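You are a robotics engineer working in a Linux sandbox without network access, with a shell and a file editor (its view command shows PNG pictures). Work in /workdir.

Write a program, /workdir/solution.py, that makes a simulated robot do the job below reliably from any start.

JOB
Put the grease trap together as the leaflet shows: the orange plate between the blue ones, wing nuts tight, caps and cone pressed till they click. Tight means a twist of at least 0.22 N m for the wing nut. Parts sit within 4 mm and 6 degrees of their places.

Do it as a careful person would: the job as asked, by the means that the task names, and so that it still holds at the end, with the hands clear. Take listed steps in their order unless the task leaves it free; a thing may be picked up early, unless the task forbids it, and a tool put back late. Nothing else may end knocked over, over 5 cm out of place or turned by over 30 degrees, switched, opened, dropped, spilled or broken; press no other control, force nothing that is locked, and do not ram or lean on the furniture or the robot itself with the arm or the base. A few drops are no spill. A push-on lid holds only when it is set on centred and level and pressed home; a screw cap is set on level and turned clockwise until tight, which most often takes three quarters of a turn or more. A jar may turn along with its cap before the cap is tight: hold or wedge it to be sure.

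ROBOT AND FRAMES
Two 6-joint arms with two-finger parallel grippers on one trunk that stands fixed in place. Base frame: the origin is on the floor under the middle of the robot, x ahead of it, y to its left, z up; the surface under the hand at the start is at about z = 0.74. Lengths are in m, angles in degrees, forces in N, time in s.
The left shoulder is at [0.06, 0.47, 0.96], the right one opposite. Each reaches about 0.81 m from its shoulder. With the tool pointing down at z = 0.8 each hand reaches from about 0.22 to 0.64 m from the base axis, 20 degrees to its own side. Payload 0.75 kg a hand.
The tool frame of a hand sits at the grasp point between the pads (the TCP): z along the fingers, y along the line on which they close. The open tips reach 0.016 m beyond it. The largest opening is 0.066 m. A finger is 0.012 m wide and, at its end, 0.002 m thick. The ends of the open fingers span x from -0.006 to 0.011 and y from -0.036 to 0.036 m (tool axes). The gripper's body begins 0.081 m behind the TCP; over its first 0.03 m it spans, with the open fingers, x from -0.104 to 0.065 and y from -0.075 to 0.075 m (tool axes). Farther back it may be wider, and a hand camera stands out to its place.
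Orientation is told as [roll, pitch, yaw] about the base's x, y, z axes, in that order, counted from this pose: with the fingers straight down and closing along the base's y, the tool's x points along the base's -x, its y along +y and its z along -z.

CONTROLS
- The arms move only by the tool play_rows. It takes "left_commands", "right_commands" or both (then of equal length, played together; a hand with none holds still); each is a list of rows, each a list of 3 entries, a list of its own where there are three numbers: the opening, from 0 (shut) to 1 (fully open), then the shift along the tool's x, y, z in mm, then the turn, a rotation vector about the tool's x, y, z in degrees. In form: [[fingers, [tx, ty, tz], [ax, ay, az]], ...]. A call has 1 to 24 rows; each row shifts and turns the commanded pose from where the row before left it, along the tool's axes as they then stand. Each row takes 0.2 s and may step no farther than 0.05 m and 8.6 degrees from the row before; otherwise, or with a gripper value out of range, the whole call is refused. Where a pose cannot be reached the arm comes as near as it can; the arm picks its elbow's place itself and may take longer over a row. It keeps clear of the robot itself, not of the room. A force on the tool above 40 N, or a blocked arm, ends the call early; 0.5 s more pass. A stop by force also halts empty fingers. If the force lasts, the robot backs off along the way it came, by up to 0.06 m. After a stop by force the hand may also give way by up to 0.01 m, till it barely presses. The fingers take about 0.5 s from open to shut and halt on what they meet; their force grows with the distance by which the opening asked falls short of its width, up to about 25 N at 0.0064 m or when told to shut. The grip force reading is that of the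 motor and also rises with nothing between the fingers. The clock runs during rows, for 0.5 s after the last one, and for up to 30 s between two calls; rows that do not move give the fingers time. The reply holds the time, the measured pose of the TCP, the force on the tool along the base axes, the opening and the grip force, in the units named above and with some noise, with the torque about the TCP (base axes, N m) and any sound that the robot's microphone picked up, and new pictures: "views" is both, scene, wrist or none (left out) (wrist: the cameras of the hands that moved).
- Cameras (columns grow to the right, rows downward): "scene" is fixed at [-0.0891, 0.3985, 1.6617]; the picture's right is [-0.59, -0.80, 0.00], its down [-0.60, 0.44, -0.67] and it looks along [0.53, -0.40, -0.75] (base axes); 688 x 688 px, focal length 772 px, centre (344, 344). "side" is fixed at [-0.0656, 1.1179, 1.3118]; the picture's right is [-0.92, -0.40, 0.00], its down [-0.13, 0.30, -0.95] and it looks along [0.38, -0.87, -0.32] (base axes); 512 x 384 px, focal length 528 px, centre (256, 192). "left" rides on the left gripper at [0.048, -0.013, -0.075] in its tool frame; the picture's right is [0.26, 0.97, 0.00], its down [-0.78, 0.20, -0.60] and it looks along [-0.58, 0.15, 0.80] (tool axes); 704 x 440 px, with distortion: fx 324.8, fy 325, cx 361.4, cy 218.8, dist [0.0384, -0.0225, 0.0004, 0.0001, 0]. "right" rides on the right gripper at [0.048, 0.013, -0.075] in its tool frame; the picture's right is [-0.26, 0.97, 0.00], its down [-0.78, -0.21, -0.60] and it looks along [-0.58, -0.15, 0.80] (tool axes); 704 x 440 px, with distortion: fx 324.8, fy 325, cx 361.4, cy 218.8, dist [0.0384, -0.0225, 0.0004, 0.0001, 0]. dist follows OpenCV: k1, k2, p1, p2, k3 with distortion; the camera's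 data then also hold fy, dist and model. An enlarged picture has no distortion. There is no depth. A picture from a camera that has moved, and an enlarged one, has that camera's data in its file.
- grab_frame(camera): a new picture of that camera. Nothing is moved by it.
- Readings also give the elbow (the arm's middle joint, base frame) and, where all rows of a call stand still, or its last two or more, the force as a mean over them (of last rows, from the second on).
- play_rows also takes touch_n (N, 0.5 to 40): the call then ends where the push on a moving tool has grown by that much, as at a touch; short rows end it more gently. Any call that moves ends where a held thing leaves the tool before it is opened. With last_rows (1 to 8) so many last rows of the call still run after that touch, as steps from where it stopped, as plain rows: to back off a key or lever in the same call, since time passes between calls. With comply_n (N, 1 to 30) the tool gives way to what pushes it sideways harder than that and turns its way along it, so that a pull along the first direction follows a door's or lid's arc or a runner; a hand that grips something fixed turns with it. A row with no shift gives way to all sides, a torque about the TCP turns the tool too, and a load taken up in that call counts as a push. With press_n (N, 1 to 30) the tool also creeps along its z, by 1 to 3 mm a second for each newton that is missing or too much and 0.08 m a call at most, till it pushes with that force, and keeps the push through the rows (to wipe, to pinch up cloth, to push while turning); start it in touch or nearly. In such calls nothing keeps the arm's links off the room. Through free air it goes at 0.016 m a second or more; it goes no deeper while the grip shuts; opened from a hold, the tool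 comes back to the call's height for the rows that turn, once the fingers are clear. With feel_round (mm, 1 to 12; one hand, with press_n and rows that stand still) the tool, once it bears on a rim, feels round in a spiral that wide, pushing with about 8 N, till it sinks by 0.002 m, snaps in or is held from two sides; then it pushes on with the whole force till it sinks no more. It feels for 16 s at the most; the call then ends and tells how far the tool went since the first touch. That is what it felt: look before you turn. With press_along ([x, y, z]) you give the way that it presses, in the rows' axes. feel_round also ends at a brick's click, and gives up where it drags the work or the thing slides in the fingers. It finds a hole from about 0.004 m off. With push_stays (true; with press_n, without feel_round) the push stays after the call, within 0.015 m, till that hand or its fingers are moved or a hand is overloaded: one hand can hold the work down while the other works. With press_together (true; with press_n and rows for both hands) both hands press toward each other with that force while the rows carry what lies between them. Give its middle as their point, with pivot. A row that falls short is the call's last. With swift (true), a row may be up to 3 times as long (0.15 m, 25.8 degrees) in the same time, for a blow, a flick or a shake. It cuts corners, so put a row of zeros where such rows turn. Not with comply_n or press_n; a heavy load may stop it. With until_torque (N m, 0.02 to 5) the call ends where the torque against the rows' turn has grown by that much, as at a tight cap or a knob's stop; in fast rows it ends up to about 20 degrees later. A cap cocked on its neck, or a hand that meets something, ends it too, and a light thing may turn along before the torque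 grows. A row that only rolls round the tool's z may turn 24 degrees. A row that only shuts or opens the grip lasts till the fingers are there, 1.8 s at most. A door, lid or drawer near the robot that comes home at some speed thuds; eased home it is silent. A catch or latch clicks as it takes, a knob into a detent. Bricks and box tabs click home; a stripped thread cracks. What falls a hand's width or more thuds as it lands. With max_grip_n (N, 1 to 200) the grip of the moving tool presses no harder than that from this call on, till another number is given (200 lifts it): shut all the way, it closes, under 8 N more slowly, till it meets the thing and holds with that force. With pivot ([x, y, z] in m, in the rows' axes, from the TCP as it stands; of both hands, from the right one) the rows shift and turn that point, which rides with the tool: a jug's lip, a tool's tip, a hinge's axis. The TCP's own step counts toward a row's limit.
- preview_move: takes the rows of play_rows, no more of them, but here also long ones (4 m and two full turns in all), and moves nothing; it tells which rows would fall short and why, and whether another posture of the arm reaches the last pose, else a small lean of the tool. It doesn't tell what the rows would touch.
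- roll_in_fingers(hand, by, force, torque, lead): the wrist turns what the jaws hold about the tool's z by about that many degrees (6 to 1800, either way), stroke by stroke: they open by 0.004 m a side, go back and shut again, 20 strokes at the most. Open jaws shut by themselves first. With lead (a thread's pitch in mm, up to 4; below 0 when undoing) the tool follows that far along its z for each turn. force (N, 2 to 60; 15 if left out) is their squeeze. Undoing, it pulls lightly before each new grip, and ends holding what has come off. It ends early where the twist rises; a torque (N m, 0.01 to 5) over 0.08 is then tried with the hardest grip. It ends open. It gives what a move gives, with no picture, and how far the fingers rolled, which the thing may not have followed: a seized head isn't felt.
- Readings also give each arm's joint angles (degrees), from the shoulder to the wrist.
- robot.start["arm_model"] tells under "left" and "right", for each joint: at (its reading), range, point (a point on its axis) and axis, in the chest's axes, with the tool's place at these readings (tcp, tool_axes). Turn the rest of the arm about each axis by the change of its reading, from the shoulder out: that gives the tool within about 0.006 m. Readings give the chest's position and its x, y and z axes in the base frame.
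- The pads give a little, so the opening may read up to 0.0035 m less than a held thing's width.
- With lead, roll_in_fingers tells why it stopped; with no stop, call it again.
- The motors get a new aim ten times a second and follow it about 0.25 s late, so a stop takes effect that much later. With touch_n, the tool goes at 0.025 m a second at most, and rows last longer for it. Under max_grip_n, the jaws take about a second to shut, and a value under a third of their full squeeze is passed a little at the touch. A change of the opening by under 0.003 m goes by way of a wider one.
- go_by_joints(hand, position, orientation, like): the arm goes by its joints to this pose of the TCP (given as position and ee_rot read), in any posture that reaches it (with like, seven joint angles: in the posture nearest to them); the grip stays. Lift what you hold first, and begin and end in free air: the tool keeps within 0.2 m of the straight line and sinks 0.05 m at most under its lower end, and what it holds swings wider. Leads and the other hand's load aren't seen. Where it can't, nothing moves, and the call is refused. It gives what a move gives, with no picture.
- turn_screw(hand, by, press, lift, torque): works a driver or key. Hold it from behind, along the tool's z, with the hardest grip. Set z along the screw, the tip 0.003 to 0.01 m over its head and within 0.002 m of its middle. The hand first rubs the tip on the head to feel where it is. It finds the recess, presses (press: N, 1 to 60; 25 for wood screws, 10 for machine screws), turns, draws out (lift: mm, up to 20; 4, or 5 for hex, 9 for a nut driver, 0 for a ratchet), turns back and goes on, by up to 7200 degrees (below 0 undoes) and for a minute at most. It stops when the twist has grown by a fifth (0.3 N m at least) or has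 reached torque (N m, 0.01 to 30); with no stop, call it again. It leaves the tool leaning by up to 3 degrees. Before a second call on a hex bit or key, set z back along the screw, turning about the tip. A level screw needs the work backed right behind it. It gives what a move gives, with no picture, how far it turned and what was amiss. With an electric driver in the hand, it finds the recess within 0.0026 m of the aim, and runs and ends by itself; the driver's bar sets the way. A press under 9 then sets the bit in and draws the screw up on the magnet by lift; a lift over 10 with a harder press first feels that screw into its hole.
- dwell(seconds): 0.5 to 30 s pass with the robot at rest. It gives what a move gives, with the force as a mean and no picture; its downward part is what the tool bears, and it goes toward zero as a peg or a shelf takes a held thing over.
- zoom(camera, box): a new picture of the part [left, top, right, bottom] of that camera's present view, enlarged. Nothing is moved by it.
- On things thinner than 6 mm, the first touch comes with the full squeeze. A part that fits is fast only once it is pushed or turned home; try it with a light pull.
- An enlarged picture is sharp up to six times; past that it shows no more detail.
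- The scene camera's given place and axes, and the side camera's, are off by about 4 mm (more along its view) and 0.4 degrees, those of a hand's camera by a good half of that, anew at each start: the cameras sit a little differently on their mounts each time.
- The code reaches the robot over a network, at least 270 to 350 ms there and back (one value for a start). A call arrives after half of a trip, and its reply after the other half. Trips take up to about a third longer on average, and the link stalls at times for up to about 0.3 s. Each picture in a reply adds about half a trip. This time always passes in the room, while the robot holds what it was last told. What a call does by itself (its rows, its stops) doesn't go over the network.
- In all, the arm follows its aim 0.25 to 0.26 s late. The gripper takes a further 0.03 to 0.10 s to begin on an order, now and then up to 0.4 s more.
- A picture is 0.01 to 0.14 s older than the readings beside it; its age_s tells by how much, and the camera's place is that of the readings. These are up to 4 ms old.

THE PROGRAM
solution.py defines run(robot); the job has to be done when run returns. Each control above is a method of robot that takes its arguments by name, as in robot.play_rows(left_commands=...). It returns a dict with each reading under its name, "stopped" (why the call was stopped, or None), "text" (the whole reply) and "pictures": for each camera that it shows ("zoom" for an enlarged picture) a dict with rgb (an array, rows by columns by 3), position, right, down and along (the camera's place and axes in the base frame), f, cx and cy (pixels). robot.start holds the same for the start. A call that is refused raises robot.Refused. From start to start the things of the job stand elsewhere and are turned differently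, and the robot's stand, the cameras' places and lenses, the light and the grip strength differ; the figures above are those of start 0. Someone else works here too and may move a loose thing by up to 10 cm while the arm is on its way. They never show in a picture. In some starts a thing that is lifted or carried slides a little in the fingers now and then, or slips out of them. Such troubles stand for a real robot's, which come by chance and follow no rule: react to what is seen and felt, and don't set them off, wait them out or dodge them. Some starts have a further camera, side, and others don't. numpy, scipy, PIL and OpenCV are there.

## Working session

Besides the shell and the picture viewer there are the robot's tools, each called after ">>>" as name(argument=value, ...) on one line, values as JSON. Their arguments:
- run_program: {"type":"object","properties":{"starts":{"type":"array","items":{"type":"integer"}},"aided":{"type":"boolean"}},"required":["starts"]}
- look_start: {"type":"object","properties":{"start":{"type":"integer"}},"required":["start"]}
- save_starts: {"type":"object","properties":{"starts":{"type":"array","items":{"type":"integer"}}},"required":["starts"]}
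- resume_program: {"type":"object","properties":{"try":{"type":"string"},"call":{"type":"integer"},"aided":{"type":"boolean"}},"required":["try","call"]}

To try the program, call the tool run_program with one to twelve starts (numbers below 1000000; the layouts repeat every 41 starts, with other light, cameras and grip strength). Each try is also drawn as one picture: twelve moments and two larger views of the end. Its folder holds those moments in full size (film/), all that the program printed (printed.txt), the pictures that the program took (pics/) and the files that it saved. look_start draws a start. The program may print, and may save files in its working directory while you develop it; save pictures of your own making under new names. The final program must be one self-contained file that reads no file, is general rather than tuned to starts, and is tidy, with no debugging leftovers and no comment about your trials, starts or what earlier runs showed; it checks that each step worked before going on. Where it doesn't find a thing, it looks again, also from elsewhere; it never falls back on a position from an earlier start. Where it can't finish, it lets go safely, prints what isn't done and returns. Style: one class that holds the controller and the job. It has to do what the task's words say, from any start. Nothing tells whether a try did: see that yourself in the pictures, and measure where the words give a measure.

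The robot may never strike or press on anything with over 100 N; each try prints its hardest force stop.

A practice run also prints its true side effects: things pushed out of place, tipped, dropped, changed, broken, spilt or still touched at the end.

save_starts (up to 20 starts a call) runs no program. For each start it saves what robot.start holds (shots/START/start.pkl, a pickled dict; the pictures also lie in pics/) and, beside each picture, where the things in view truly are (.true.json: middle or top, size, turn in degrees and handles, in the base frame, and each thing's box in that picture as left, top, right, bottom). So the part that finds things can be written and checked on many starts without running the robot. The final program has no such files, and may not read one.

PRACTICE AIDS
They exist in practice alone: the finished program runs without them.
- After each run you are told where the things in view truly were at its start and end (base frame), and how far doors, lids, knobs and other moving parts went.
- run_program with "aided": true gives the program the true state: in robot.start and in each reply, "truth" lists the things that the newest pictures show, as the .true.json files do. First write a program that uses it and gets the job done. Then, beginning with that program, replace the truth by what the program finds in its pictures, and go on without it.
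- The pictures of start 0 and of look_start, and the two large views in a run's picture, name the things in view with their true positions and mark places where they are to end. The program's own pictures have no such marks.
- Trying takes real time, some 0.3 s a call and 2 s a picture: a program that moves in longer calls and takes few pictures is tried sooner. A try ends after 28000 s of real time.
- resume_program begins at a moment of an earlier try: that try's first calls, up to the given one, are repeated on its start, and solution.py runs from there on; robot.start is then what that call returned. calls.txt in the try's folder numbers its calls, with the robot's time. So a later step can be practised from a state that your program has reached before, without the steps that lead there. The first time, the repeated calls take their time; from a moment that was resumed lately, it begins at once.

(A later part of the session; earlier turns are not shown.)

```bash
cd /workdir && cat src/f_plan.py
```

```text
# ---------------------------------------------------------------- grips and seats (mm)

PAD = np.array([0.0035, 0, 0.01])
TIPS = BLADE[4:]
GRIP_ERROR = spread([0.001, 0.0004, 0.001], [0.7, 2.0, 0.7])
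SLIDE, MISFIT = spread([0.003, 0.0005, 0.003], [1, 6, 1]), spread([0.003, 0.003, 0.005], 3)
JOLT, NUDGE = spread([0.002, 0.002, 0], [0, 0, 1]), spread([0.005, 0.005, 0], [0, 0, 4])
SEAT_ERROR, SET_ERROR = spread([0.0006, 0.0015, 0.0004], [0.3, 0.8, 0.5]), spread([0.003, 0.003, 0.00015], [0.1, 0.1, 3])
STROKE_ERROR, HUB_SLIP = spread([0, 0, 0.0006], [0, 0, 2]), spread(0, [0, 0, 20])
GAP_TO_TAKE, GAP_TO_LEAVE, SHALLOW_DROP = 0.007, 0.004, 0.045
TILTS = (0, 10, 20, 28, 35, 42, 49, -10, -20, -28, -35)
ROUND, ALONG_X, ALONG_Y = range(0, 360, 15), (0, 180), (90, 270)
IN_END, OUT_END = -1, 1


def grip_at(tips, azimuth, tilt, back=0):
    """The tool's pose for pads that close on a part's upright axis, or `back` of it, with the tips that low."""
    height = tips + 6.5 * math.cos(math.radians(tilt)) + 5.5 * abs(math.sin(math.radians(tilt)))
    return frame(rz(azimuth) @ [-back, 0, height] / 1000, attitude(azimuth, tilt)) @ frame(-PAD)


def grips(width, tips, azimuths, back=0, cost=0.0, alike=True, deep=0, span=0):
    """Families of grips, one for each tilt; the part's symmetry makes the members of a family alike.

    The fingers go on by `deep` along their own length, past something as wide as `span`.
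    """
    return [Record(width=width / 1000, span=max(span, width) / 1000, cost=cost, shallow=False,
                   grips=[grip_at(tips, a, t, back * np.sign(t)) @ frame([0, 0, deep / 1000]) for a in group])
            for t in TILTS for group in ([azimuths] if alike else [[a] for a in azimuths])]


def pinches(width, height, azimuths, tilts, depth=8, span=0):
    """Families of grips for a part that lies, at this height of its axis and with the tips so deep beyond that."""
    def pinch(azimuth, tilt):
        back = 6.5 * abs(math.sin(math.radians(tilt))) + 5.5 * abs(math.cos(math.radians(tilt))) - depth
        return frame(rz(azimuth) @ [-back * np.sign(tilt), 0, height] / 1000, attitude(azimuth, tilt)) @ frame(-PAD)

    return [Record(width=width / 1000, span=max(span, width) / 1000, cost=1.0, shallow=depth < 0,
                   grips=[pinch(a, sense * t) for a in azimuths]) for t in tilts for sense in (1, -1)]


def squared_up(place, grip):
    """A part's place in the hand once the pads have centred and turned it."""
    place = twist(np.r_[0, 0, 0, np.cross(place[:3, :3] @ grip[:3, 1], [0, 1, 0])], PAD) @ place
    return shifted(place, [0, -apply(place @ grip, PAD)[1], 0])


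def kind(families, spare, rise, entry, gate, home=3, turns=(0,), press=()):
    """A part's grips, those for moving it only, the ways it may be stood and the forces (N) that may press it in.

    It is free `rise` over the bench and `entry` over its seat; `gate` over its seat it begins to engage,
    and under `home` it is in. Where there is no such height, only its click tells that.
    """
    return Record(families=families, spare=spare, turns=turns, press=press,
                  rise=rise / 1000, entry=entry / 1000, gate=gate / 1000, home=home and home / 1000)


def cap_kind(width, entry, gate):
    return kind(grips(width, 2.5, ROUND), pinches(width, 6, ROUND, (90, 132, 138)), 35, entry, gate, None, press=SNAP)


SNAP = (9, 17, 26)
PLATE = kind(grips(12, 88, ALONG_Y) + grips(12, 88, ALONG_Y, 11, 0.4) + grips(12, 94.5, ALONG_Y, 11, 1.0)
             + pinches(42, 96, ALONG_X, (54, 48, 42), -4), pinches(42, 96, ALONG_X, (90, 70), -4), 60, 122, 109.3, turns=())
KINDS = {"baffle": PLATE, "weir": PLATE, "cap": cap_kind(40.8, 50, 12), "vent": cap_kind(35.6, 28, 11.5),
         "basket": kind(grips(12.4, 45, ALONG_X) + grips(12.4, 53, ALONG_X, cost=0.7), [], 30, 87, 74.8, turns=range(0, 180, 30)),
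         "pipe": kind(grips(37, 63, ROUND, deep=12, span=39.2) + grips(31, 74, ROUND, cost=3.0),
                      pinches(31, 50, ROUND, (45, 90)) + pinches(31, 16, ROUND, (135,)),
                      30, 122, 21.3, press=(9, 15)),
         "lid": kind(grips(16, 10, ALONG_X, alike=False), [], 30, 32, 18.8, turns=range(0, 360, 30)),
         "nut": kind(grips(19, 2.5, ALONG_X), grips(41.6, 9, ALONG_Y, cost=1.5) + pinches(19, 1, ALONG_Y, (135, 150), 5)
                     + [family for turn in (-15, 0, 15) for family in pinches(41.6, 17, np.add(ALONG_Y, turn), (45, 90), 6.5, 46)],
                     35, 28, 14, 11.3, range(0, 180, 15), (5,)),
         "cone": kind(grips(51, 31, ROUND, span=52), pinches(52, 46, ROUND, (80,)) + pinches(31.8, 11, ROUND, (128,)),
                      30, 30, 16, None, press=SNAP)}
NUT_GRIP = grip_at(4.5, 0, 0) @ frame([0.002, 0, 0])
NUT_OPENING, NUT_PITCH, SNUG, TIGHT = 0.057, 0.00125, 0.165, 0.5


def seat(host, x, z, end, turns=(0,), tilt=55):
    """A part's place on its host, the end of the tank whose hand fits it, and how far that hand may lean."""
    return Record(host=host, end=end, tilt=tilt, places=[frame([x / 1000, 0, z / 1000], rz(turn)) for turn in turns])


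SEATS = {"basket": seat("tank", INLET, LEDGE, IN_END),
         "baffle in": seat("tank", SLOTS["baffle in"], FLOOR, IN_END),
         "baffle out": seat("tank", SLOTS["baffle out"], FLOOR, IN_END),
         "weir": seat("tank", SLOTS["weir"], FLOOR, IN_END),
         "pipe": seat("tank", SOCKET, FLOOR, OUT_END),
         "cap": seat("pipe", 0, 73, OUT_END),
         "lid": seat("tank", 0, RIM, OUT_END),
         "nut in": seat("tank", -STUD, RIM + LID, IN_END, range(0, 180, 15), tilt=5),
         "nut out": seat("tank", STUD, RIM + LID, OUT_END, range(0, 180, 15), tilt=5),
         "cone": seat("lid", INLET, LID, OUT_END),
         "vent": seat("lid", SOCKET, LID, OUT_END)}


def kind_of(name):
    return KINDS[sort_of(name)]


def hand_at(end, tank):
    return "left" if tank[1, 0] * end > 0 else "right"


def seats_of(name, layout):
    return [layout[SEATS[name].host] @ place for place in SEATS[name].places]


def built_up_to(name, layout):
    """The layout with all that precedes this part exactly in its seat; what is there already keeps its heading."""
    layout = dict(layout)
    for earlier in list(SEATS)[:list(SEATS).index(name)]:
        place = seats_of(earlier, layout)[0]
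        offset = inv(place) @ layout.get(earlier, place)
        layout[earlier] = place @ frame(axes=rz(heading(offset))) if distance(offset, UPRIGHT) < 0.01 else place
    return layout


def without(layout, *names):
    return {name: pose for name, pose in layout.items() if name not in names}


# ---------------------------------------------------------------- room for the arms

FAR, STAND_FRONT, STAND_TOP, OVER_ALL = 0.03, 0.175, 0.85, 0.99
SURE_COST, MOST_COST = 8.0, 11.0


@lru_cache(None)
def hand_cloud(hand, millimetres):
    """Points on a hand with this opening, and the margin that each is to keep."""
    pieces = finger_pieces(millimetres / 1000) + body_pieces(hand)
    points = np.vstack([surface(piece, ConvexHull(piece).simplices, 0.005 if k < 2 else 0.012)
                        for k, piece in enumerate(pieces)])
    return points, np.clip(0.0027 - 0.04 * points[:, 2], 0.002, 0.008)


def gap_to(layout, points, margins, gap=FAR):
    """By how much points clear the things, beyond their margins."""
    margins = np.broadcast_to(margins, len(points))
    low, high = points.min(0) - FAR, points.max(0) + FAR
    for name, pose in layout.items():
        shape = shape_of(name)
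        if np.linalg.norm(pose[:3, 3] - np.clip(pose[:3, 3], low, high)) > math.hypot(shape.radius, shape.high[2]):
            continue
        local = apply(inv(pose), points)
        near = np.flatnonzero(np.abs(local - np.clip(local, shape.low, shape.high)).max(1) - margins < gap)
        if len(near):
            gap = min(gap, np.min(shape.tree.query(local[near], distance_upper_bound=FAR)[0] - margins[near]))
    return gap


def clearance(layout, hand, tool, opening, load=()):
    """The gap that a hand, its forearm and the points that it carries leave to the bench, stand and things."""
    points, margins = hand_cloud(hand, round(opening * 1000))
    points, margins = apply(tool, np.vstack([points, *load])), np.r_[margins, [0.002] * sum(map(len, load))]
    gap = min(FAR, np.min(points[:, 2] - BENCH - margins) + 0.008,
              np.min(np.maximum(points[:, 0] - STAND_FRONT, points[:, 2] - STAND_TOP) - margins))
    if np.min(points[:, 2] - BENCH - margins) < -0.0005:
        return -FAR
    arm = chain(hand, joints_for(hand, tool))
    forearm = np.linspace(arm.points[2], arm.points[4], 16) - [0, 0, 0.04]
    return gap_to(layout, forearm, 0.0, gap_to(layout, points, margins, gap))


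def strain(hand, tool):
    """How awkward a pose is for the arm; infinite where it can't take it."""
    reach = np.linalg.norm(wrist_of(hand, tool))
    if reach > REACH or tool[2, 2] > -0.55:
        return math.inf
    q = joints_for(hand, tool)
    slack = travel_left(q)
    if slack < 0:
        return math.inf
    return ((max(reach - 0.55, 0) / 0.04) ** 2 + (max(15 - slack, 0) / 15) ** 2 + (q[3] / 70) ** 2
            + 0.3 * (q[5] / 100) ** 2 + (max(35 - q[4], 0) / 20) ** 2 + 3 * (1 + tool[2, 2]))


def crowding(gap):
    return 1.5 * max(1 - gap / 0.008, 0) ** 2 if gap > 0 else math.inf


def wide_for(width):
    return min(width + 2 * GAP_TO_TAKE, WIDEST)


def best_grip(layout, hand, poses, grips, opening, rise, limit):
    """The best way to have a part at one of these poses in one of these grips, if it costs under the limit."""
    best, options = None, []
    for pose in poses:
        for grip in grips:
            tool = pose @ grip
            cost = strain(hand, lifted(tool, rise))
            if cost < limit:
                options.append(Record(cost=max(cost, strain(hand, tool)), tool=tool, grip=grip))
    for option in sorted(options, key=lambda o: o.cost):
        if option.cost >= limit:
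            break
        cost = option.cost + crowding(clearance(layout, hand, option.tool, opening))
        if cost < limit and all(clearance(layout, hand, drawn_in(hand, lifted(option.tool, up)), opening) > 0
                                for up in (0.036, 0.018, 0.055, 0.075)):
            best, limit, option.cost = option, cost, cost
    return best


def plan_transfer(layout, name, hand, goals, seated=False, enough=0.5):
    """One grip in which the hand can both take the part and set it down at one of the goals, or None.

    The search ends at a plan that costs less than `enough`.
    """
    part, rest, best, limit = kind_of(name), without(layout, name), None, MOST_COST
    for family in part.families if seated else part.families + part.spare:
        if best and best.cost < enough:
            break
        if seated and -family.grips[0][2, 2] < math.cos(math.radians(SEATS[name].tilt)):
            continue
        if family.shallow and lean_of(layout[name]) < 30:
            continue
        wide = wide_for(family.span)
        take = best_grip(rest, hand, [layout[name]], family.grips, wide, part.rise, limit - family.cost)
        drop = SHALLOW_DROP if seated and family.shallow else 0.0
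        put = take and best_grip(rest, hand, [lifted(goal, drop) for goal in goals], family.grips,
                                 family.span + 2 * GAP_TO_LEAVE, part.entry - drop if seated else part.rise,
                                 limit - family.cost - take.cost)
        if put and clearance({name: layout[name]}, hand, take.tool, wide) > 0:
            limit = family.cost + take.cost + put.cost
            best = Record(name=name, hand=hand, grip=take.grip, family=family, cost=limit, failures=0, drop=drop,
                          origin=layout[name], goal=lifted(put.tool @ inv(take.grip), -drop), place=None)
    return best


def plan_fitting(layout, name, enough=0.5):
    plan = plan_transfer(layout, name, hand_at(SEATS[name].end, layout["tank"]), seats_of(name, layout), True, enough)
    if plan:
        plan.place = inv(layout[SEATS[name].host]) @ plan.goal
    return plan


def can_fit(layout, name):
    """Whether the part can be fitted from where it lies, once its turn has come."""
    plan = plan_fitting(built_up_to(name, layout), name, SURE_COST)
    return plan is not None and plan.cost < SURE_COST


def can_take(layout, name, hand):
    return plan_transfer(layout, name, hand, [lifted(layout[name], 0.001)], enough=MOST_COST) is not None


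def stretch(hand, A, B):
    """Poses from A to B by the joints, with the tool's lean going evenly from the one to the other."""
    qa, qb, poses = joints_for(hand, A), joints_for(hand, B), []
    count = int(max(distance(A, B) / 0.02, np.abs(qb - qa).max() / 4, abs(qb[0] - qa[0]) / 2.5)) + 1
    for share in np.arange(1, count + 1) / count:
        arm = chain(hand, qa + share * (qb - qa))
        up = arm.tool[:3, :3] @ (A[2, :3] + share * (B[2, :3] - A[2, :3]))
        poses.append(twist(np.r_[0, 0, 0, np.cross(up / np.linalg.norm(up), [0, 0, 1])], arm.points[4]) @ arm.tool)
    q = np.array([qa] + [joints_for(hand, pose) for pose in poses])
    if np.abs(np.diff(q, axis=0)).max() > 9 or min(map(travel_left, q[1:-1]), default=0) < -2:
        return [chain(hand, qa + (qb - qa) * (k + 1) / count).tool for k in range(count)]
    return poses


def ascent(hand, pose, gap_at):
    """Poses that rise from this one as far as the arm can, edging away from what comes near."""
    poses = [pose]
    while poses[-1][2, 3] < 1.14:
        steps = [drawn_in(hand, shifted(poses[-1], [x, y, 0.015]), REACH) for x in (0, -0.006, 0.006) for y in (0, -0.006, 0.006)]
        step = steps[0] if gap_at(steps[0]) > min(gap_at(poses[-1]) + 0.002, 0.018) else max(steps, key=gap_at)
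        if travel_left(joints_for(hand, step)) < -3:
            break
        poses.append(step)
    return poses


def inset(area, spots):
    """How far spots lie inside an area."""
    return np.minimum(spots[..., :2] - area[0], area[1] - spots[..., :2]).min(-1)


def plan_route(layout, hand, start, goal, opening, load, lowest, bench):
    """Legs of poses that lead from start to goal, as low as leaves room and with a load over the bench, or None."""
    def gap_at(pose):
        return clearance(layout, hand, pose, opening, load)

    def roomy(pose, room):
        if load and room and inset(bench, pose[:3, 3]) < min(4 * room, *(inset(bench, end[:3, 3]) - 0.01 for end, _ in ends)):
            return False
        return gap_at(pose) >= min(room, *(gap - 0.003 + 0.15 * distance(pose, end) for end, gap in ends))

    ends = [(pose, gap_at(pose)) for pose in (start, goal)]
    ascents = [ascent(hand, pose, gap_at) for pose in (start, goal)]
    for room, reaches in ((0.018, (1, 0.54, 0.49, 0.44) if load else (1, 0.5)), (0.008, (1, 0.42)), (0, (1,))):
        for height, reach in product(np.arange(max(min(start[2, 3], goal[2, 3]), lowest), 1.16, 0.03), reaches):
            up, down = ([poses[0]] + [pose for pose in poses[1:] if pose[2, 3] < height + 0.005] for poses in ascents)
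            stops = [up[-1], drawn_in(hand, up[-1], reach), drawn_in(hand, down[-1], reach), down[-1]]
            legs = [up, *[[A, *stretch(hand, A, B)] for A, B in zip(stops, stops[1:]) if not np.allclose(A, B)], down[::-1]]
            poses = [pose for leg in legs for pose in leg[1:]]
            if all(travel_left(joints_for(hand, pose)) > -5 for pose in stops[1:3]) and \
                    all(roomy(pose, room) for pose in poses[::3] + poses[1::3] + poses[2::3]):
                return [leg for leg in legs if len(leg) > 1]
    return None


def out_of_view(hand, view):
    """A pose high at the arm's own side in which it hides least of the bench."""
    bench = np.mgrid[0.3:0.75:0.02, -0.7:0.6:0.02, 0.77:0.8].reshape(3, -1).T
    column, row = np.rint(project(view, bench)).astype(int).T
    shown = (column >= 0) & (row >= 0) & (column < view.size[0]) & (row < view.size[1])
    weight = np.exp(-0.5 * (bench[shown, 1] / 0.35) ** 2)

    def hidden(tool):
        trial = Record(**vars(view) | {"blind": np.zeros_like(view.blind)})
        blot(trial, [apply(tool, piece) for piece in finger_pieces(WIDEST) + body_pieces(hand)]
             + link_pieces(chain(hand, joints_for(hand, tool))), 3)
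        return trial.blind[row[shown], column[shown]] @ weight + 3 * abs(joints_for(hand, tool)[0]) / 90

    poses = [frame(SHOULDER[hand] + rz(turn) @ [reach, 0, up], attitude(turn))
             for turn in SIDE[hand] * np.arange(20, 131, 15) for reach in (0.2, 0.27, 0.34) for up in (0.0, 0.06)]
    return min((pose for pose in poses if abs(pose[1, 3]) < 0.75 and strain(hand, pose) < 3), key=hidden)


# ---------------------------------------------------------------- bringing the work within reach

STATION, WALL = np.array([0.385, 0.02]), 0.0026
RACKED, NUTS = ("baffle in", "baffle out", "weir"), ("nut in", "nut out")


def plan_hold(layout, hand, way):
    """A pinch on the tank's near wall that the hand can keep all along the way, on its own half."""
    end, near = SIDE[hand] * np.sign(way[0][1, 0]), -np.sign(way[0][0, 1])
    holds = [shifted(grip_at(103, azimuth, tilt), [end * x, near * 0.0736, 0])
             for x in (0.08, 0.088, 0.096) for azimuth in ALONG_X for tilt in (*TILTS, 54)]
    options = [(max(strain(hand, lifted(pose @ grip, 0.025)) for pose in way[::len(way) - 1]), grip) for grip in holds
               if np.min(apply(grip, hand_cloud(hand, 17)[0])[:, 0] * end) > 0.012]
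    best, limit = None, 8.0
    for cost, grip in sorted(options, key=lambda o: o[0]):
        if cost < limit:
            cost += crowding(min(clearance(layout | {"tank": pose}, hand, pose @ grip, wide_for(WALL)) for pose in way))
        if cost < limit:
            best, limit = grip, cost
    return best


def tank_way(start, station, lag):
    """Evenly spaced poses from start to station; the greater the lag, the later the tank goes sideways."""
    shares = np.linspace(0, 1, 60)
    poses = [shifted(blend(start, station, s), [0, (s ** lag - s) * (station[1, 3] - start[1, 3]), 0]) for s in shares]
    run = np.cumsum([0] + [distance(A, B) + 1e-6 for A, B in zip(poses, poses[1:])])
    return [poses[k] for k in np.searchsorted(run, np.linspace(0, run[-1], 9))]


def plan_haul(layout, bench):
    """A way for the tank to where both arms can do their share, the pinches for it and the room that it takes."""
    start, tank = layout["tank"], SHAPES["tank"].cloud
    fixed = {name: pose for name, pose in layout.items() if name in ("rack", "lid", *RACKED)}
    for room, edge in ((0.014, 0.08), (0.008, 0.065), (0.0, 0.05)):
        spots = area_grid(np.array([[max(bench[0, 0] + edge, 0.29), -0.085], [0.47, 0.12]]), 0.015)
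        for at in sorted(spots, key=lambda at: np.linalg.norm((at[:2] - STATION) * [1, 1.5])):
            station = frame(at, rz(90 * np.sign(start[1, 0])))
            if gap_to(fixed, apply(station, tank), room) < 0:
                continue
            if not all(can_fit(fixed | {"tank": station}, name) for name in RACKED if name in fixed):
                continue
            for way in (tank_way(start, station, lag) for lag in (1, 2, 4, 10, 0.4)):
                swept = np.vstack([apply(pose, tank) for pose in way[2:]])
                holds = gap_to(fixed, swept, room) >= 0 and {hand: plan_hold(fixed, hand, way[::2]) for hand in HANDS}
                if holds and all(hold is not None for hold in holds.values()):
                    hands = [apply(pose @ holds[hand], hand_cloud(hand, 17)[0][::3]) for hand in HANDS for pose in way]
                    shade = apply(station, tank * [1, 1, 0] + [0, 0, 0.015])
                    return Record(way=way, holds=holds, swept=np.vstack([swept, shade, *hands]))
    return None


def free_spots(layout, name, bench, keep_off, wish, rest=UPRIGHT):
    """Lists of poses on the bench that leave a part room, spot by spot, the most wished for first."""
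    cloud, turns = apply(rest, shape_of(name).cloud), kind_of(name).turns if rest is UPRIGHT else range(0, 360, 30)
    if not turns:
        return
    points = np.vstack([apply(pose, shape_of(other).cloud) for other, pose in without(layout, name).items()] + keep_off)
    taken = cKDTree(points[points[:, 2] < BENCH + 0.125, :2])
    spots = area_grid(bench, 0.02)[:, :2]
    spots = spots[taken.query(spots)[0] > 0.04]
    outline = np.vstack([cloud[ConvexHull(cloud[:, :2]).vertices[::2]], cloud[::len(cloud) // 25 + 1]])
    room = np.zeros((len(spots), len(turns)))
    for k, turn in enumerate(turns):
        covered = spots[:, None] + (outline @ rz(turn).T)[:, :2]
        inside = ((covered > bench[0] + 0.02) & (covered < bench[1] - 0.02)).all((1, 2))
        room[inside, k] = np.minimum(taken.query(covered[inside], distance_upper_bound=0.09)[0].min(1), 0.09)
    cost = wish(spots) + 2 * (1 - room.max(1) / 0.09) ** 2 + 2 * np.maximum(1 - inset(bench, spots) / 0.12, 0) ** 2
    chosen = []
    for k in np.argsort(cost):
        if room[k].max() > 0.025 and all(np.linalg.norm(spots[k] - at) > 0.035 for at in chosen):
            chosen.append(spots[k])
            yield [frame([*spots[k], BENCH], rz(turn)) @ rest for turn, own in zip(turns, room[k])
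                   if own > max(0.025, room[k].max() - 0.02)]


def plan_staging(layout, name, bench, later, keep_off):
    """The next move that brings a part to a spot from which it can be fitted in the `later` layout.

    Failing that, it goes to where the other hand can take it over; one that lies is laid so that it can be righted.
    """
    hand = hand_at(SEATS[name].end, later["tank"])
    movers = [h for h in (hand, OTHER[hand]) if can_take(layout, name, h)]
    both = layout | {"tank later": later["tank"]}

    def handy(spots):
        reach = np.linalg.norm(spots - SHOULDER[hand][:2], axis=1)
        way = sum(np.linalg.norm(spots - pose[:2, 3], axis=1) for pose in (layout[name], later["tank"]))
        return (np.maximum(np.abs(reach - 0.42) - 0.09, 0) / 0.06) ** 2 + 2 * way

    def between(spots):
        return 15 * np.max([np.linalg.norm(spots - SHOULDER[h][:2], axis=1) for h in HANDS], 0)

    for mover in movers:
        for goals in islice(free_spots(both, name, bench, keep_off, handy), 12):
            plan = plan_transfer(layout, name, mover, goals)
            if plan:
                after = later | {name: plan.goal}
                near = [n for n in SEATS if n in after and distance(after[n], plan.goal) < 0.2 and after[n][2, 3] < BENCH + 0.01]
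                if all(can_fit(after, n) or (n != name and not can_fit(later, n)) for n in near):
                    return plan
    if movers == [OTHER[hand]]:
        for goals in islice(free_spots(layout, name, bench, [], between), 12):
            plan = plan_transfer(layout, name, OTHER[hand], goals)
            if plan and can_take(layout | {name: plan.goal}, name, hand):
                return plan

    def can_right(goal):
        stands = [frame([*goal[:2, 3], BENCH], rz(turn)) for turn in kind_of(name).turns]
        if not stands:
            return can_fit(later | {name: goal}, name)
        return plan_transfer(layout | {name: goal}, name, hand, stands, enough=MOST_COST) is not None

    for wish in (handy, between) if lean_of(layout[name]) > 30 else ():
        for goals in islice(free_spots(both, name, bench, keep_off, wish, tumbled(name)[0]), 8):
            for mover in movers:
                plans = [plan_transfer(layout, name, mover, [goal], enough=3) for goal in goals]
                for plan in sorted(filter(None, plans), key=lambda plan: plan.cost):
                    if can_right(plan.goal):
                        return plan
    return None
```

```bash
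cd /workdir && cat src/g_core.py src/h_look.py
```

```text
# ---------------------------------------------------------------- the controller

PATIENCE = 30


class Setback(Exception):
    """A step did not come off."""


class GreaseTrapJob:
    """The controller and the job.

    One Kalman filter holds the errors of the arms' readings and of the poses of the cameras and things.
    `tool` is where a hand truly is, `read` what its motors tell and `aim` what they were told.
    """

    def __init__(self, robot):
        self.robot = robot
        self.state, self.cov = np.zeros(0), np.zeros((0, 0))
        self.bodies, self.lenses, self.arms, self.clicks = {}, {}, {}, 0
        for name, picture in robot.start["pictures"].items():
            self.lenses[name] = view_of(picture)
        for name in self.lenses.keys() - set(HANDS):
            self.add(name + " camera", self.lenses[name].pose, spread([0.004, 0.004, 0.007], 0.4))
        for hand in HANDS:
            read = self.read_pose(robot.start, hand)
            mount = inv(read) @ self.lenses[hand].pose
            errors = np.r_[np.radians([1, 1, 1, 2.2, 2.2, 2.2]), np.radians([0.08, 0.15, 0.6, 0.4]), 0.009, 0.006, 0.005]
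            self.arms[hand] = Record(read=read, aim=read, bias=np.zeros(6), grip=1.0, adrift=True, mount=mount,
                                     rows=self.enrol(np.diag(errors)), local=self.enrol(LOCAL_ERROR),
                                     mount_known=False, calibrated=False, parked=False)
            self.add(hand + " camera", mount, spread([0.0025, 0.0025, 0.003], 0.25), hand)
        self.take_readings(robot.start)
        for name in THINGS:
            self.add(name, UPRIGHT, FIND_ERROR)
        self.lost, self.fallen, self.refuted, self.threaded, self.seated = set(THINGS), {}, [], [], []
        self.bench, self.way, self.hauled, self.plan = None, None, False, None

    # ------------------------------------------------------------ the filter

    def enrol(self, root):
        """Adds unknowns to the filter and returns their rows."""
        n = len(self.state)
        self.state, self.cov = np.r_[self.state, np.zeros(len(root))], block_diag(self.cov, root @ root.T)
        return np.arange(n, len(self.state))

    def add(self, name, place, root, holder=None):
        """Enters a body afresh, at a place on its holder or in the room."""
        rows = self.bodies[name].rows if name in self.bodies else self.enrol(root)
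        self.cov[rows], self.cov[:, rows] = 0, 0
        self.bodies[name] = Record(place=place, holder=holder, rows=rows)
        self.doubt(name, root)

    def doubt(self, name, root):
        """Widens a body's uncertainty, along its own axes."""
        rows = self.bodies[name].rows
        self.cov[np.ix_(rows, rows)] += root @ root.T

    def arm_errors(self, hand, q):
        """Errors of the joint readings (degrees), and a further shift and turn of the tool."""
        arm = self.arms[hand]
        x = self.state[arm.rows]
        flex = np.r_[0, x[6:10], 0] * weight_torques(chain(hand, q))
        return np.degrees(x[:6] + flex), self.state[arm.local] + np.r_[x[10:], 0, 0, 0]

    def tool(self, hand):
        q = self.arms[hand].q
        offsets, rest = self.arm_errors(hand, q)
        pose = chain(hand, q + offsets).tool
        return twist(rest, pose[:3, 3]) @ pose

    def readings_for(self, hand, tool):
        offsets, rest = self.arm_errors(hand, joints_for(hand, tool))
        return joints_for(hand, twist(-rest, tool[:3, 3]) @ tool) - offsets

    def pose(self, name):
        if name in HANDS:
            return self.tool(name)
        body = self.bodies[name]
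        return self.pose(body.holder) @ body.place if body.holder else body.place

    def layout(self):
        return {name: self.pose(name) for name in THINGS if not {name, self.bodies[name].holder} & self.lost}

    def held_by(self, hand):
        return next((name for name in SEATS if self.bodies[name].holder == hand), None)

    def gain(self, name, pivot):
        """How the filter's unknowns shift and turn a hand or body about the pivot."""
        gain = np.zeros((6, len(self.state)))
        if name in HANDS:
            arm = self.arms[name]
            joints = chain(name, arm.q)
            J = jacobian(joints)
            gain[:, arm.rows] = np.c_[J, (J * weight_torques(joints))[:, 1:5], np.eye(6, 3)]
            gain[:, arm.local] = np.eye(6)
            return carried(frame(joints.tool[:3, 3]), pivot) @ gain
        if name is None:
            return gain
        gain[:, self.bodies[name].rows] = carried(self.pose(name), pivot)
        return gain + self.gain(self.bodies[name].holder, pivot)

    def learn(self, gain, prior, found):
        """The Kalman update for a fit of gain @ unknowns that began with this prior."""
        shared = self.cov @ gain.T
        self.state += shared @ np.linalg.solve(prior, found.step)
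        self.cov -= shared @ np.linalg.solve(np.eye(6) + found.information @ prior, found.information) @ shared.T
        self.cov = (self.cov + self.cov.T) / 2
        for body in self.bodies.values():
            body.place = body.place @ twist(self.state[body.rows], np.zeros(3))
            self.state[body.rows] = 0

    def hand_over(self, name, holder):
        """Lets a body ride on another holder from now on, or on none."""
        body, pose = self.bodies[name], self.pose(name)
        gain = self.gain(body.holder, pose[:3, 3]) - self.gain(holder, pose[:3, 3])
        change = np.eye(len(self.state))
        change[body.rows] += carried(pose, pose[:3, 3]).T @ gain
        self.cov = change @ self.cov @ change.T
        body.holder, body.place = holder, inv(self.pose(holder)) @ pose if holder else pose

    # ------------------------------------------------------------ talking to the robot

    @staticmethod
    def read_pose(reply, hand):
        return frame(reply[hand + "_position"],
                     Rotation.from_euler("xyz", reply[hand + "_ee_rot"], degrees=True).as_matrix() @ DOWN)

    def note_pose(self, hand, read):
        """Takes in a hand's new reading; what was learnt about its local error fades as it moves."""
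        arm = self.arms[hand]
        step = difference(read, arm.read)
        keep = math.exp(-max(np.linalg.norm(step[:3]) / 0.15 + np.linalg.norm(step[3:]) / 1.2 - 0.005, 0))
        self.state[arm.local] *= keep
        self.cov[arm.local] *= keep
        self.cov[:, arm.local] *= keep
        self.cov[np.ix_(arm.local, arm.local)] += (1 - keep ** 2) * LOCAL_ERROR ** 2
        arm.read, arm.q = read, joints_for(hand, read)

    def take_readings(self, reply):
        for hand, arm in self.arms.items():
            self.note_pose(hand, self.read_pose(reply, hand))
            arm.opening = reply[hand + "_opening"]
            arm.load = np.r_[reply[hand + "_wrist_force"], reply[hand + "_torque"]]

    def call(self, control, **arguments):
        try:
            reply = getattr(self.robot, control)(**arguments)
        except self.robot.Refused as refusal:
            raise Setback(f"{control} was refused: {refusal}") from None
        if "left_position" in reply:
            self.take_readings(reply)
        self.clicks += any(sound in str(reply.get("heard")) for sound in ("snap", "click"))
        return reply

    def anchor(self, hand):
        """Ties the command, which a stop leaves unknown, to a known pose again."""
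        arm = self.arms[hand]
        if arm.adrift:
            aim = drawn_in(hand, chain(hand, arm.q + arm.bias).tool)
            angles = Rotation.from_matrix(aim[:3, :3] @ DOWN).as_euler("xyz", degrees=True)
            self.call("go_by_joints", hand=hand, position=aim[:3, 3].tolist(), orientation=angles.tolist())
            arm.aim, arm.adrift = aim, False

    def rows_through(self, hand, aims):
        """Rows that take the command through these aims, each a pose or an opening."""
        arm, rows = self.arms[hand], []
        for aim in aims:
            if np.isscalar(aim):
                arm.grip = min(aim / WIDEST, 1.0)
                rows.append([arm.grip, [0, 0, 0], [0, 0, 0]])
                continue
            start, gap = arm.aim, difference(aim, arm.aim)
            rolls = np.allclose(aim[:3, 2:], start[:3, 2:], atol=1e-9)
            count = int(max(np.linalg.norm(gap[:3]) / 0.048, np.linalg.norm(gap[3:]) / (0.41 if rolls else 0.145))) + 1
            for k in range(1, count + 1):
                pose = aim if k == count else blend(start, aim, k / count)
                step, arm.aim = inv(arm.aim) @ pose, pose
                rows.append([arm.grip, *np.round([step[:3, 3] * 1000, np.degrees(turn_of(step[:3, :3]))], 5).tolist()])
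        return rows

    def play(self, aims, rest=0, **options):
        """Takes each hand's command through its list of aims; returns why that was cut short, or None."""
        rows = {hand: self.rows_through(hand, path) for hand, path in aims.items()}
        count = max(max(map(len, rows.values())) + rest, 1)
        for hand, own in rows.items():
            own += [[self.arms[hand].grip, [0, 0, 0], [0, 0, 0]]] * (count - len(own))
        for first in range(0, count, 24):
            reply = self.call("play_rows", **{hand + "_commands": own[first:first + 24] for hand, own in rows.items()},
                              **options)
            if reply["stopped"]:
                for hand in aims:
                    self.arms[hand].aim, self.arms[hand].adrift = self.arms[hand].read, True
                return reply["stopped"]
        return None

    def set_opening(self, opening, *hands):
        if self.play({hand: [opening] for hand in hands}):
            for hand in hands:
                self.anchor(hand)

    # ------------------------------------------------------------ moving soft joints

    def friction(self, hand, q):
        """How far (degrees) each joint trails its command as it creeps."""
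        weight = np.abs(weight_torques(chain(hand, q)))
        return np.array([0.1, 0.09 * weight[1] + 0.05, 0.06 * weight[2] + 0.12, 0.1, 0.12, 0.1])

    def drive(self, paths, rest=1, free=True, push=None):
        """Runs hands through lists of true poses, a row for each, leading the joints by their lag.

        In free air it learns that lag anew. `push` is a force (N) for the hands to exert on the way.
        """
        aims, first, sense = {}, {}, {}
        for hand, poses in paths.items():
            arm = self.arms[hand]
            qs = np.array([arm.q] + [self.readings_for(hand, pose) for pose in poses])
            speeds = np.r_[qs[2:] - qs[:-2], np.zeros((1, 6))] / 2
            aims[hand], first[hand], sense[hand] = [], arm.q, np.zeros(6)
            for before, q, speed in zip(qs, qs[1:], speeds):
                sense[hand] = np.clip(sense[hand] + (q - before) / 0.1, -1, 1)
                lead = arm.bias + sense[hand] * self.friction(hand, q) + speed * SLUGGISH
                if push is not None:
                    lead = lead + np.degrees(jacobian(chain(hand, q))[:3].T @ push / STIFFNESS)
                aims[hand].append(drawn_in(hand, chain(hand, q + lead).tool))
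        stopped = self.play(aims, rest)
        if stopped:
            raise Setback(f"the move was stopped: {stopped}")
        for hand in paths if free else ():
            arm = self.arms[hand]
            friction, lag = self.friction(hand, arm.q), wrap(joints_for(hand, arm.aim) - arm.q)
            moving = (np.abs(sense[hand]) > 0.99) & (np.abs(arm.q - first[hand]) > 0.12)
            bias = np.where(moving, lag - sense[hand] * friction, np.clip(arm.bias, lag - friction, lag + friction))
            arm.bias = arm.bias + 0.8 * (bias - arm.bias)

    def glide(self, hand, goal, step=0.015, **options):
        """Moves a hand along a straight line, easing in and out."""
        start = self.tool(hand)
        gap = difference(goal, start)
        count = int(max(np.linalg.norm(gap[:3]), np.linalg.norm(gap[3:]) * 0.2) * 1.5 / step) + 1
        self.drive({hand: [blend(start, goal, share) for share in eased(count)]}, **options)

    def settle(self, hand, goal, tolerance=0.0008, point=PAD):
        """Brings a hand to a pose, and corrects it till a point that rides on it is within the tolerance."""
        for _ in range(5):
            miss = apply(goal, point) - apply(self.tool(hand), point)
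            if np.linalg.norm(miss * [1, 1, 0.5]) < tolerance:
                break
            self.glide(hand, goal)

    def travel(self, hand, goal):
        """Takes a hand and its load to a pose by a way that is clear, and high up while something is lost."""
        arm, held = self.arms[hand], self.held_by(hand)
        self.anchor(hand)
        load = [apply(self.bodies[held].place, shape_of(held).cloud)] if held else []
        legs = plan_route(without(self.layout(), held), hand, self.tool(hand), goal,
                          max(arm.opening, arm.grip * WIDEST), load, OVER_ALL if self.lost else BENCH, self.bench)
        if legs is None:
            raise Setback(f"there is no clear way for the {hand} hand")
        poses = []
        for leg in legs:
            marks = eased(int(0.8 * len(leg)) + 1) * (len(leg) - 1.001)
            poses += [blend(leg[int(mark)], leg[int(mark) + 1], mark % 1) for mark in marks]
        arm.parked = False
        self.drive({hand: poses or [goal]}, rest=2)
        if held:
            self.doubt(held, self.slack_of(held) / 12)
    # ------------------------------------------------------------ looking

    def robot_pieces(self, hand):
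        arm, tool = self.arms[hand], self.tool(hand)
        return ([apply(tool, piece) for piece in finger_pieces(arm.opening) + body_pieces(hand)]
                + link_pieces(chain(hand, joints_for(hand, tool))))

    def lens(self, camera):
        """A camera's whole view as it now stands, with the robot blotted out."""
        view = Record(**vars(self.lenses[camera]))
        view.blind = np.zeros_like(view.blind)
        return self.place_view(view, camera)

    def place_view(self, view, camera):
        view.pose = self.pose(camera + " camera")
        for hand in HANDS:
            if hand == camera:
                blot(view, self.robot_pieces(hand)[:6], 4 if self.arms[hand].mount_known else 16)
            else:
                blot(view, self.robot_pieces(hand), int(0.006 * view.f / distance(view.pose, self.tool(hand))) + 2)
        return view

    def picture(self, camera, points=None):
        """A new picture from a camera, enlarged round the points if there are any."""
        lens = self.lenses[camera]
        low, high = np.zeros(2), lens.size
        if points is not None:
            pixels = project(self.lens(camera), points)
            half = np.minimum(max(np.max(np.ptp(pixels, axis=0) / lens.size) / 2, 1 / 12), 0.5) * lens.size
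            middle = np.clip((pixels.min(0) + pixels.max(0)) / 2, half, lens.size - half)
            low, high = middle - half, middle + half
        reply = self.call("zoom", camera=camera, box=[int(v) for v in (*low, *high)])
        view = view_of(reply["pictures"]["zoom"])
        if camera in HANDS:
            self.note_pose(camera, view.pose @ inv(self.arms[camera].mount))
            if not self.arms[camera].mount_known and self.arms[camera].opening > WIDEST - 0.001:
                self.arms[camera].mount_known = self.measure(view, camera, camera).good
        return self.place_view(view, camera)

    def measure(self, view, camera, name, slack=None):
        """Fits a thing, or the camera's own open fingers, in a picture, and learns from a good fit.

        `slack` allows for the thing having moved; it is drawn on only if the thing isn't found without.
        """
        shape, pose = OPEN_FINGERS if name in HANDS else shape_of(name), self.pose(name)
        pivot = apply(pose, PAD if name in HANDS else shape.middle)
        view.pose = self.pose(camera + " camera")
        gain = self.gain(name, pivot) - self.gain(camera + " camera", pivot)
        others = [] if name in HANDS else [(shape_of(n), p) for n, p in without(self.layout(), name).items()]
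        tries = []
        for root in [np.zeros((6, 6))] + ([] if slack is None else [slack]):
            extra = carried(pose, pivot) @ root
            prior = gain @ self.cov @ gain.T + SIGHT_ERROR ** 2 + extra @ extra.T
            found = fit([view], shape, pose, np.linalg.cholesky(prior), others, pivot)
            found.surprise = found.step @ np.linalg.solve(prior, found.step)
            found.good = found.count >= 30 and found.match > 0.45 and found.surprise < 36
            tries.append((found.good, found.match - 0.08 * len(tries), found, prior, root))
            if found.count < 30 or (found.good and found.match > 0.62):
                break
        _, _, found, prior, root = max(tries, key=lambda one: one[:2])
        if found.good:
            if root.any():
                self.doubt(name, root)
            self.learn(gain, prior, found)
        return found

    def look(self, camera, *names, points=None, marks=("tank", "lid", "rack")):
        """Measures these things in a new picture, after the big ones that tell where the camera is."""
        view = self.picture(camera, points)
        marks = [name for name in marks if name not in names and name in self.layout()
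                 and self.bodies[name].holder not in HANDS]
        return {name: self.measure(view, camera, name, self.slack_of(name) if name in names else None)
                for name in (*marks, *names)}

    def slack_of(self, name):
        """How a thing may have moved unnoticed: slid in the fingers, or been nudged."""
        body = self.bodies[name]
        if body.holder in HANDS:
            return carried(inv(body.place) @ frame(PAD), np.zeros(3)) @ SLIDE
        return None if name in self.seated else MISFIT if body.holder else NUDGE

    def check(self, camera, name):
        """Measures a loose thing and those round it; one that is not in its place counts as lost."""
        layout = self.layout()
        near = [n for n in layout if n != name and not self.bodies[n].holder and distance(layout[n], layout[name]) < 0.14
                and n not in ("tank", "lid", "rack")]
        fits = self.look(camera, name, *near)
        holder = self.bodies[name].holder
        if fits[name].good:
            self.lost |= {n for n in near if fits[n].count > 60 and fits[n].match < 0.25}
        elif holder and any(found.good and holder in (n, self.bodies[n].holder) for n, found in fits.items()):
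            self.mislay(name)
        else:
            self.lost.add(holder or name)
        if self.lost:
            raise Setback("not where it was: " + ", ".join(sorted(self.lost)))

    def corners_of(self, name, margin=0.01):
        return box_round(shape_of(name), self.pose(name), margin)


    def top_of(self, name):
        return apply(self.pose(name), shape_of(name).points)[:, 2].max()
```

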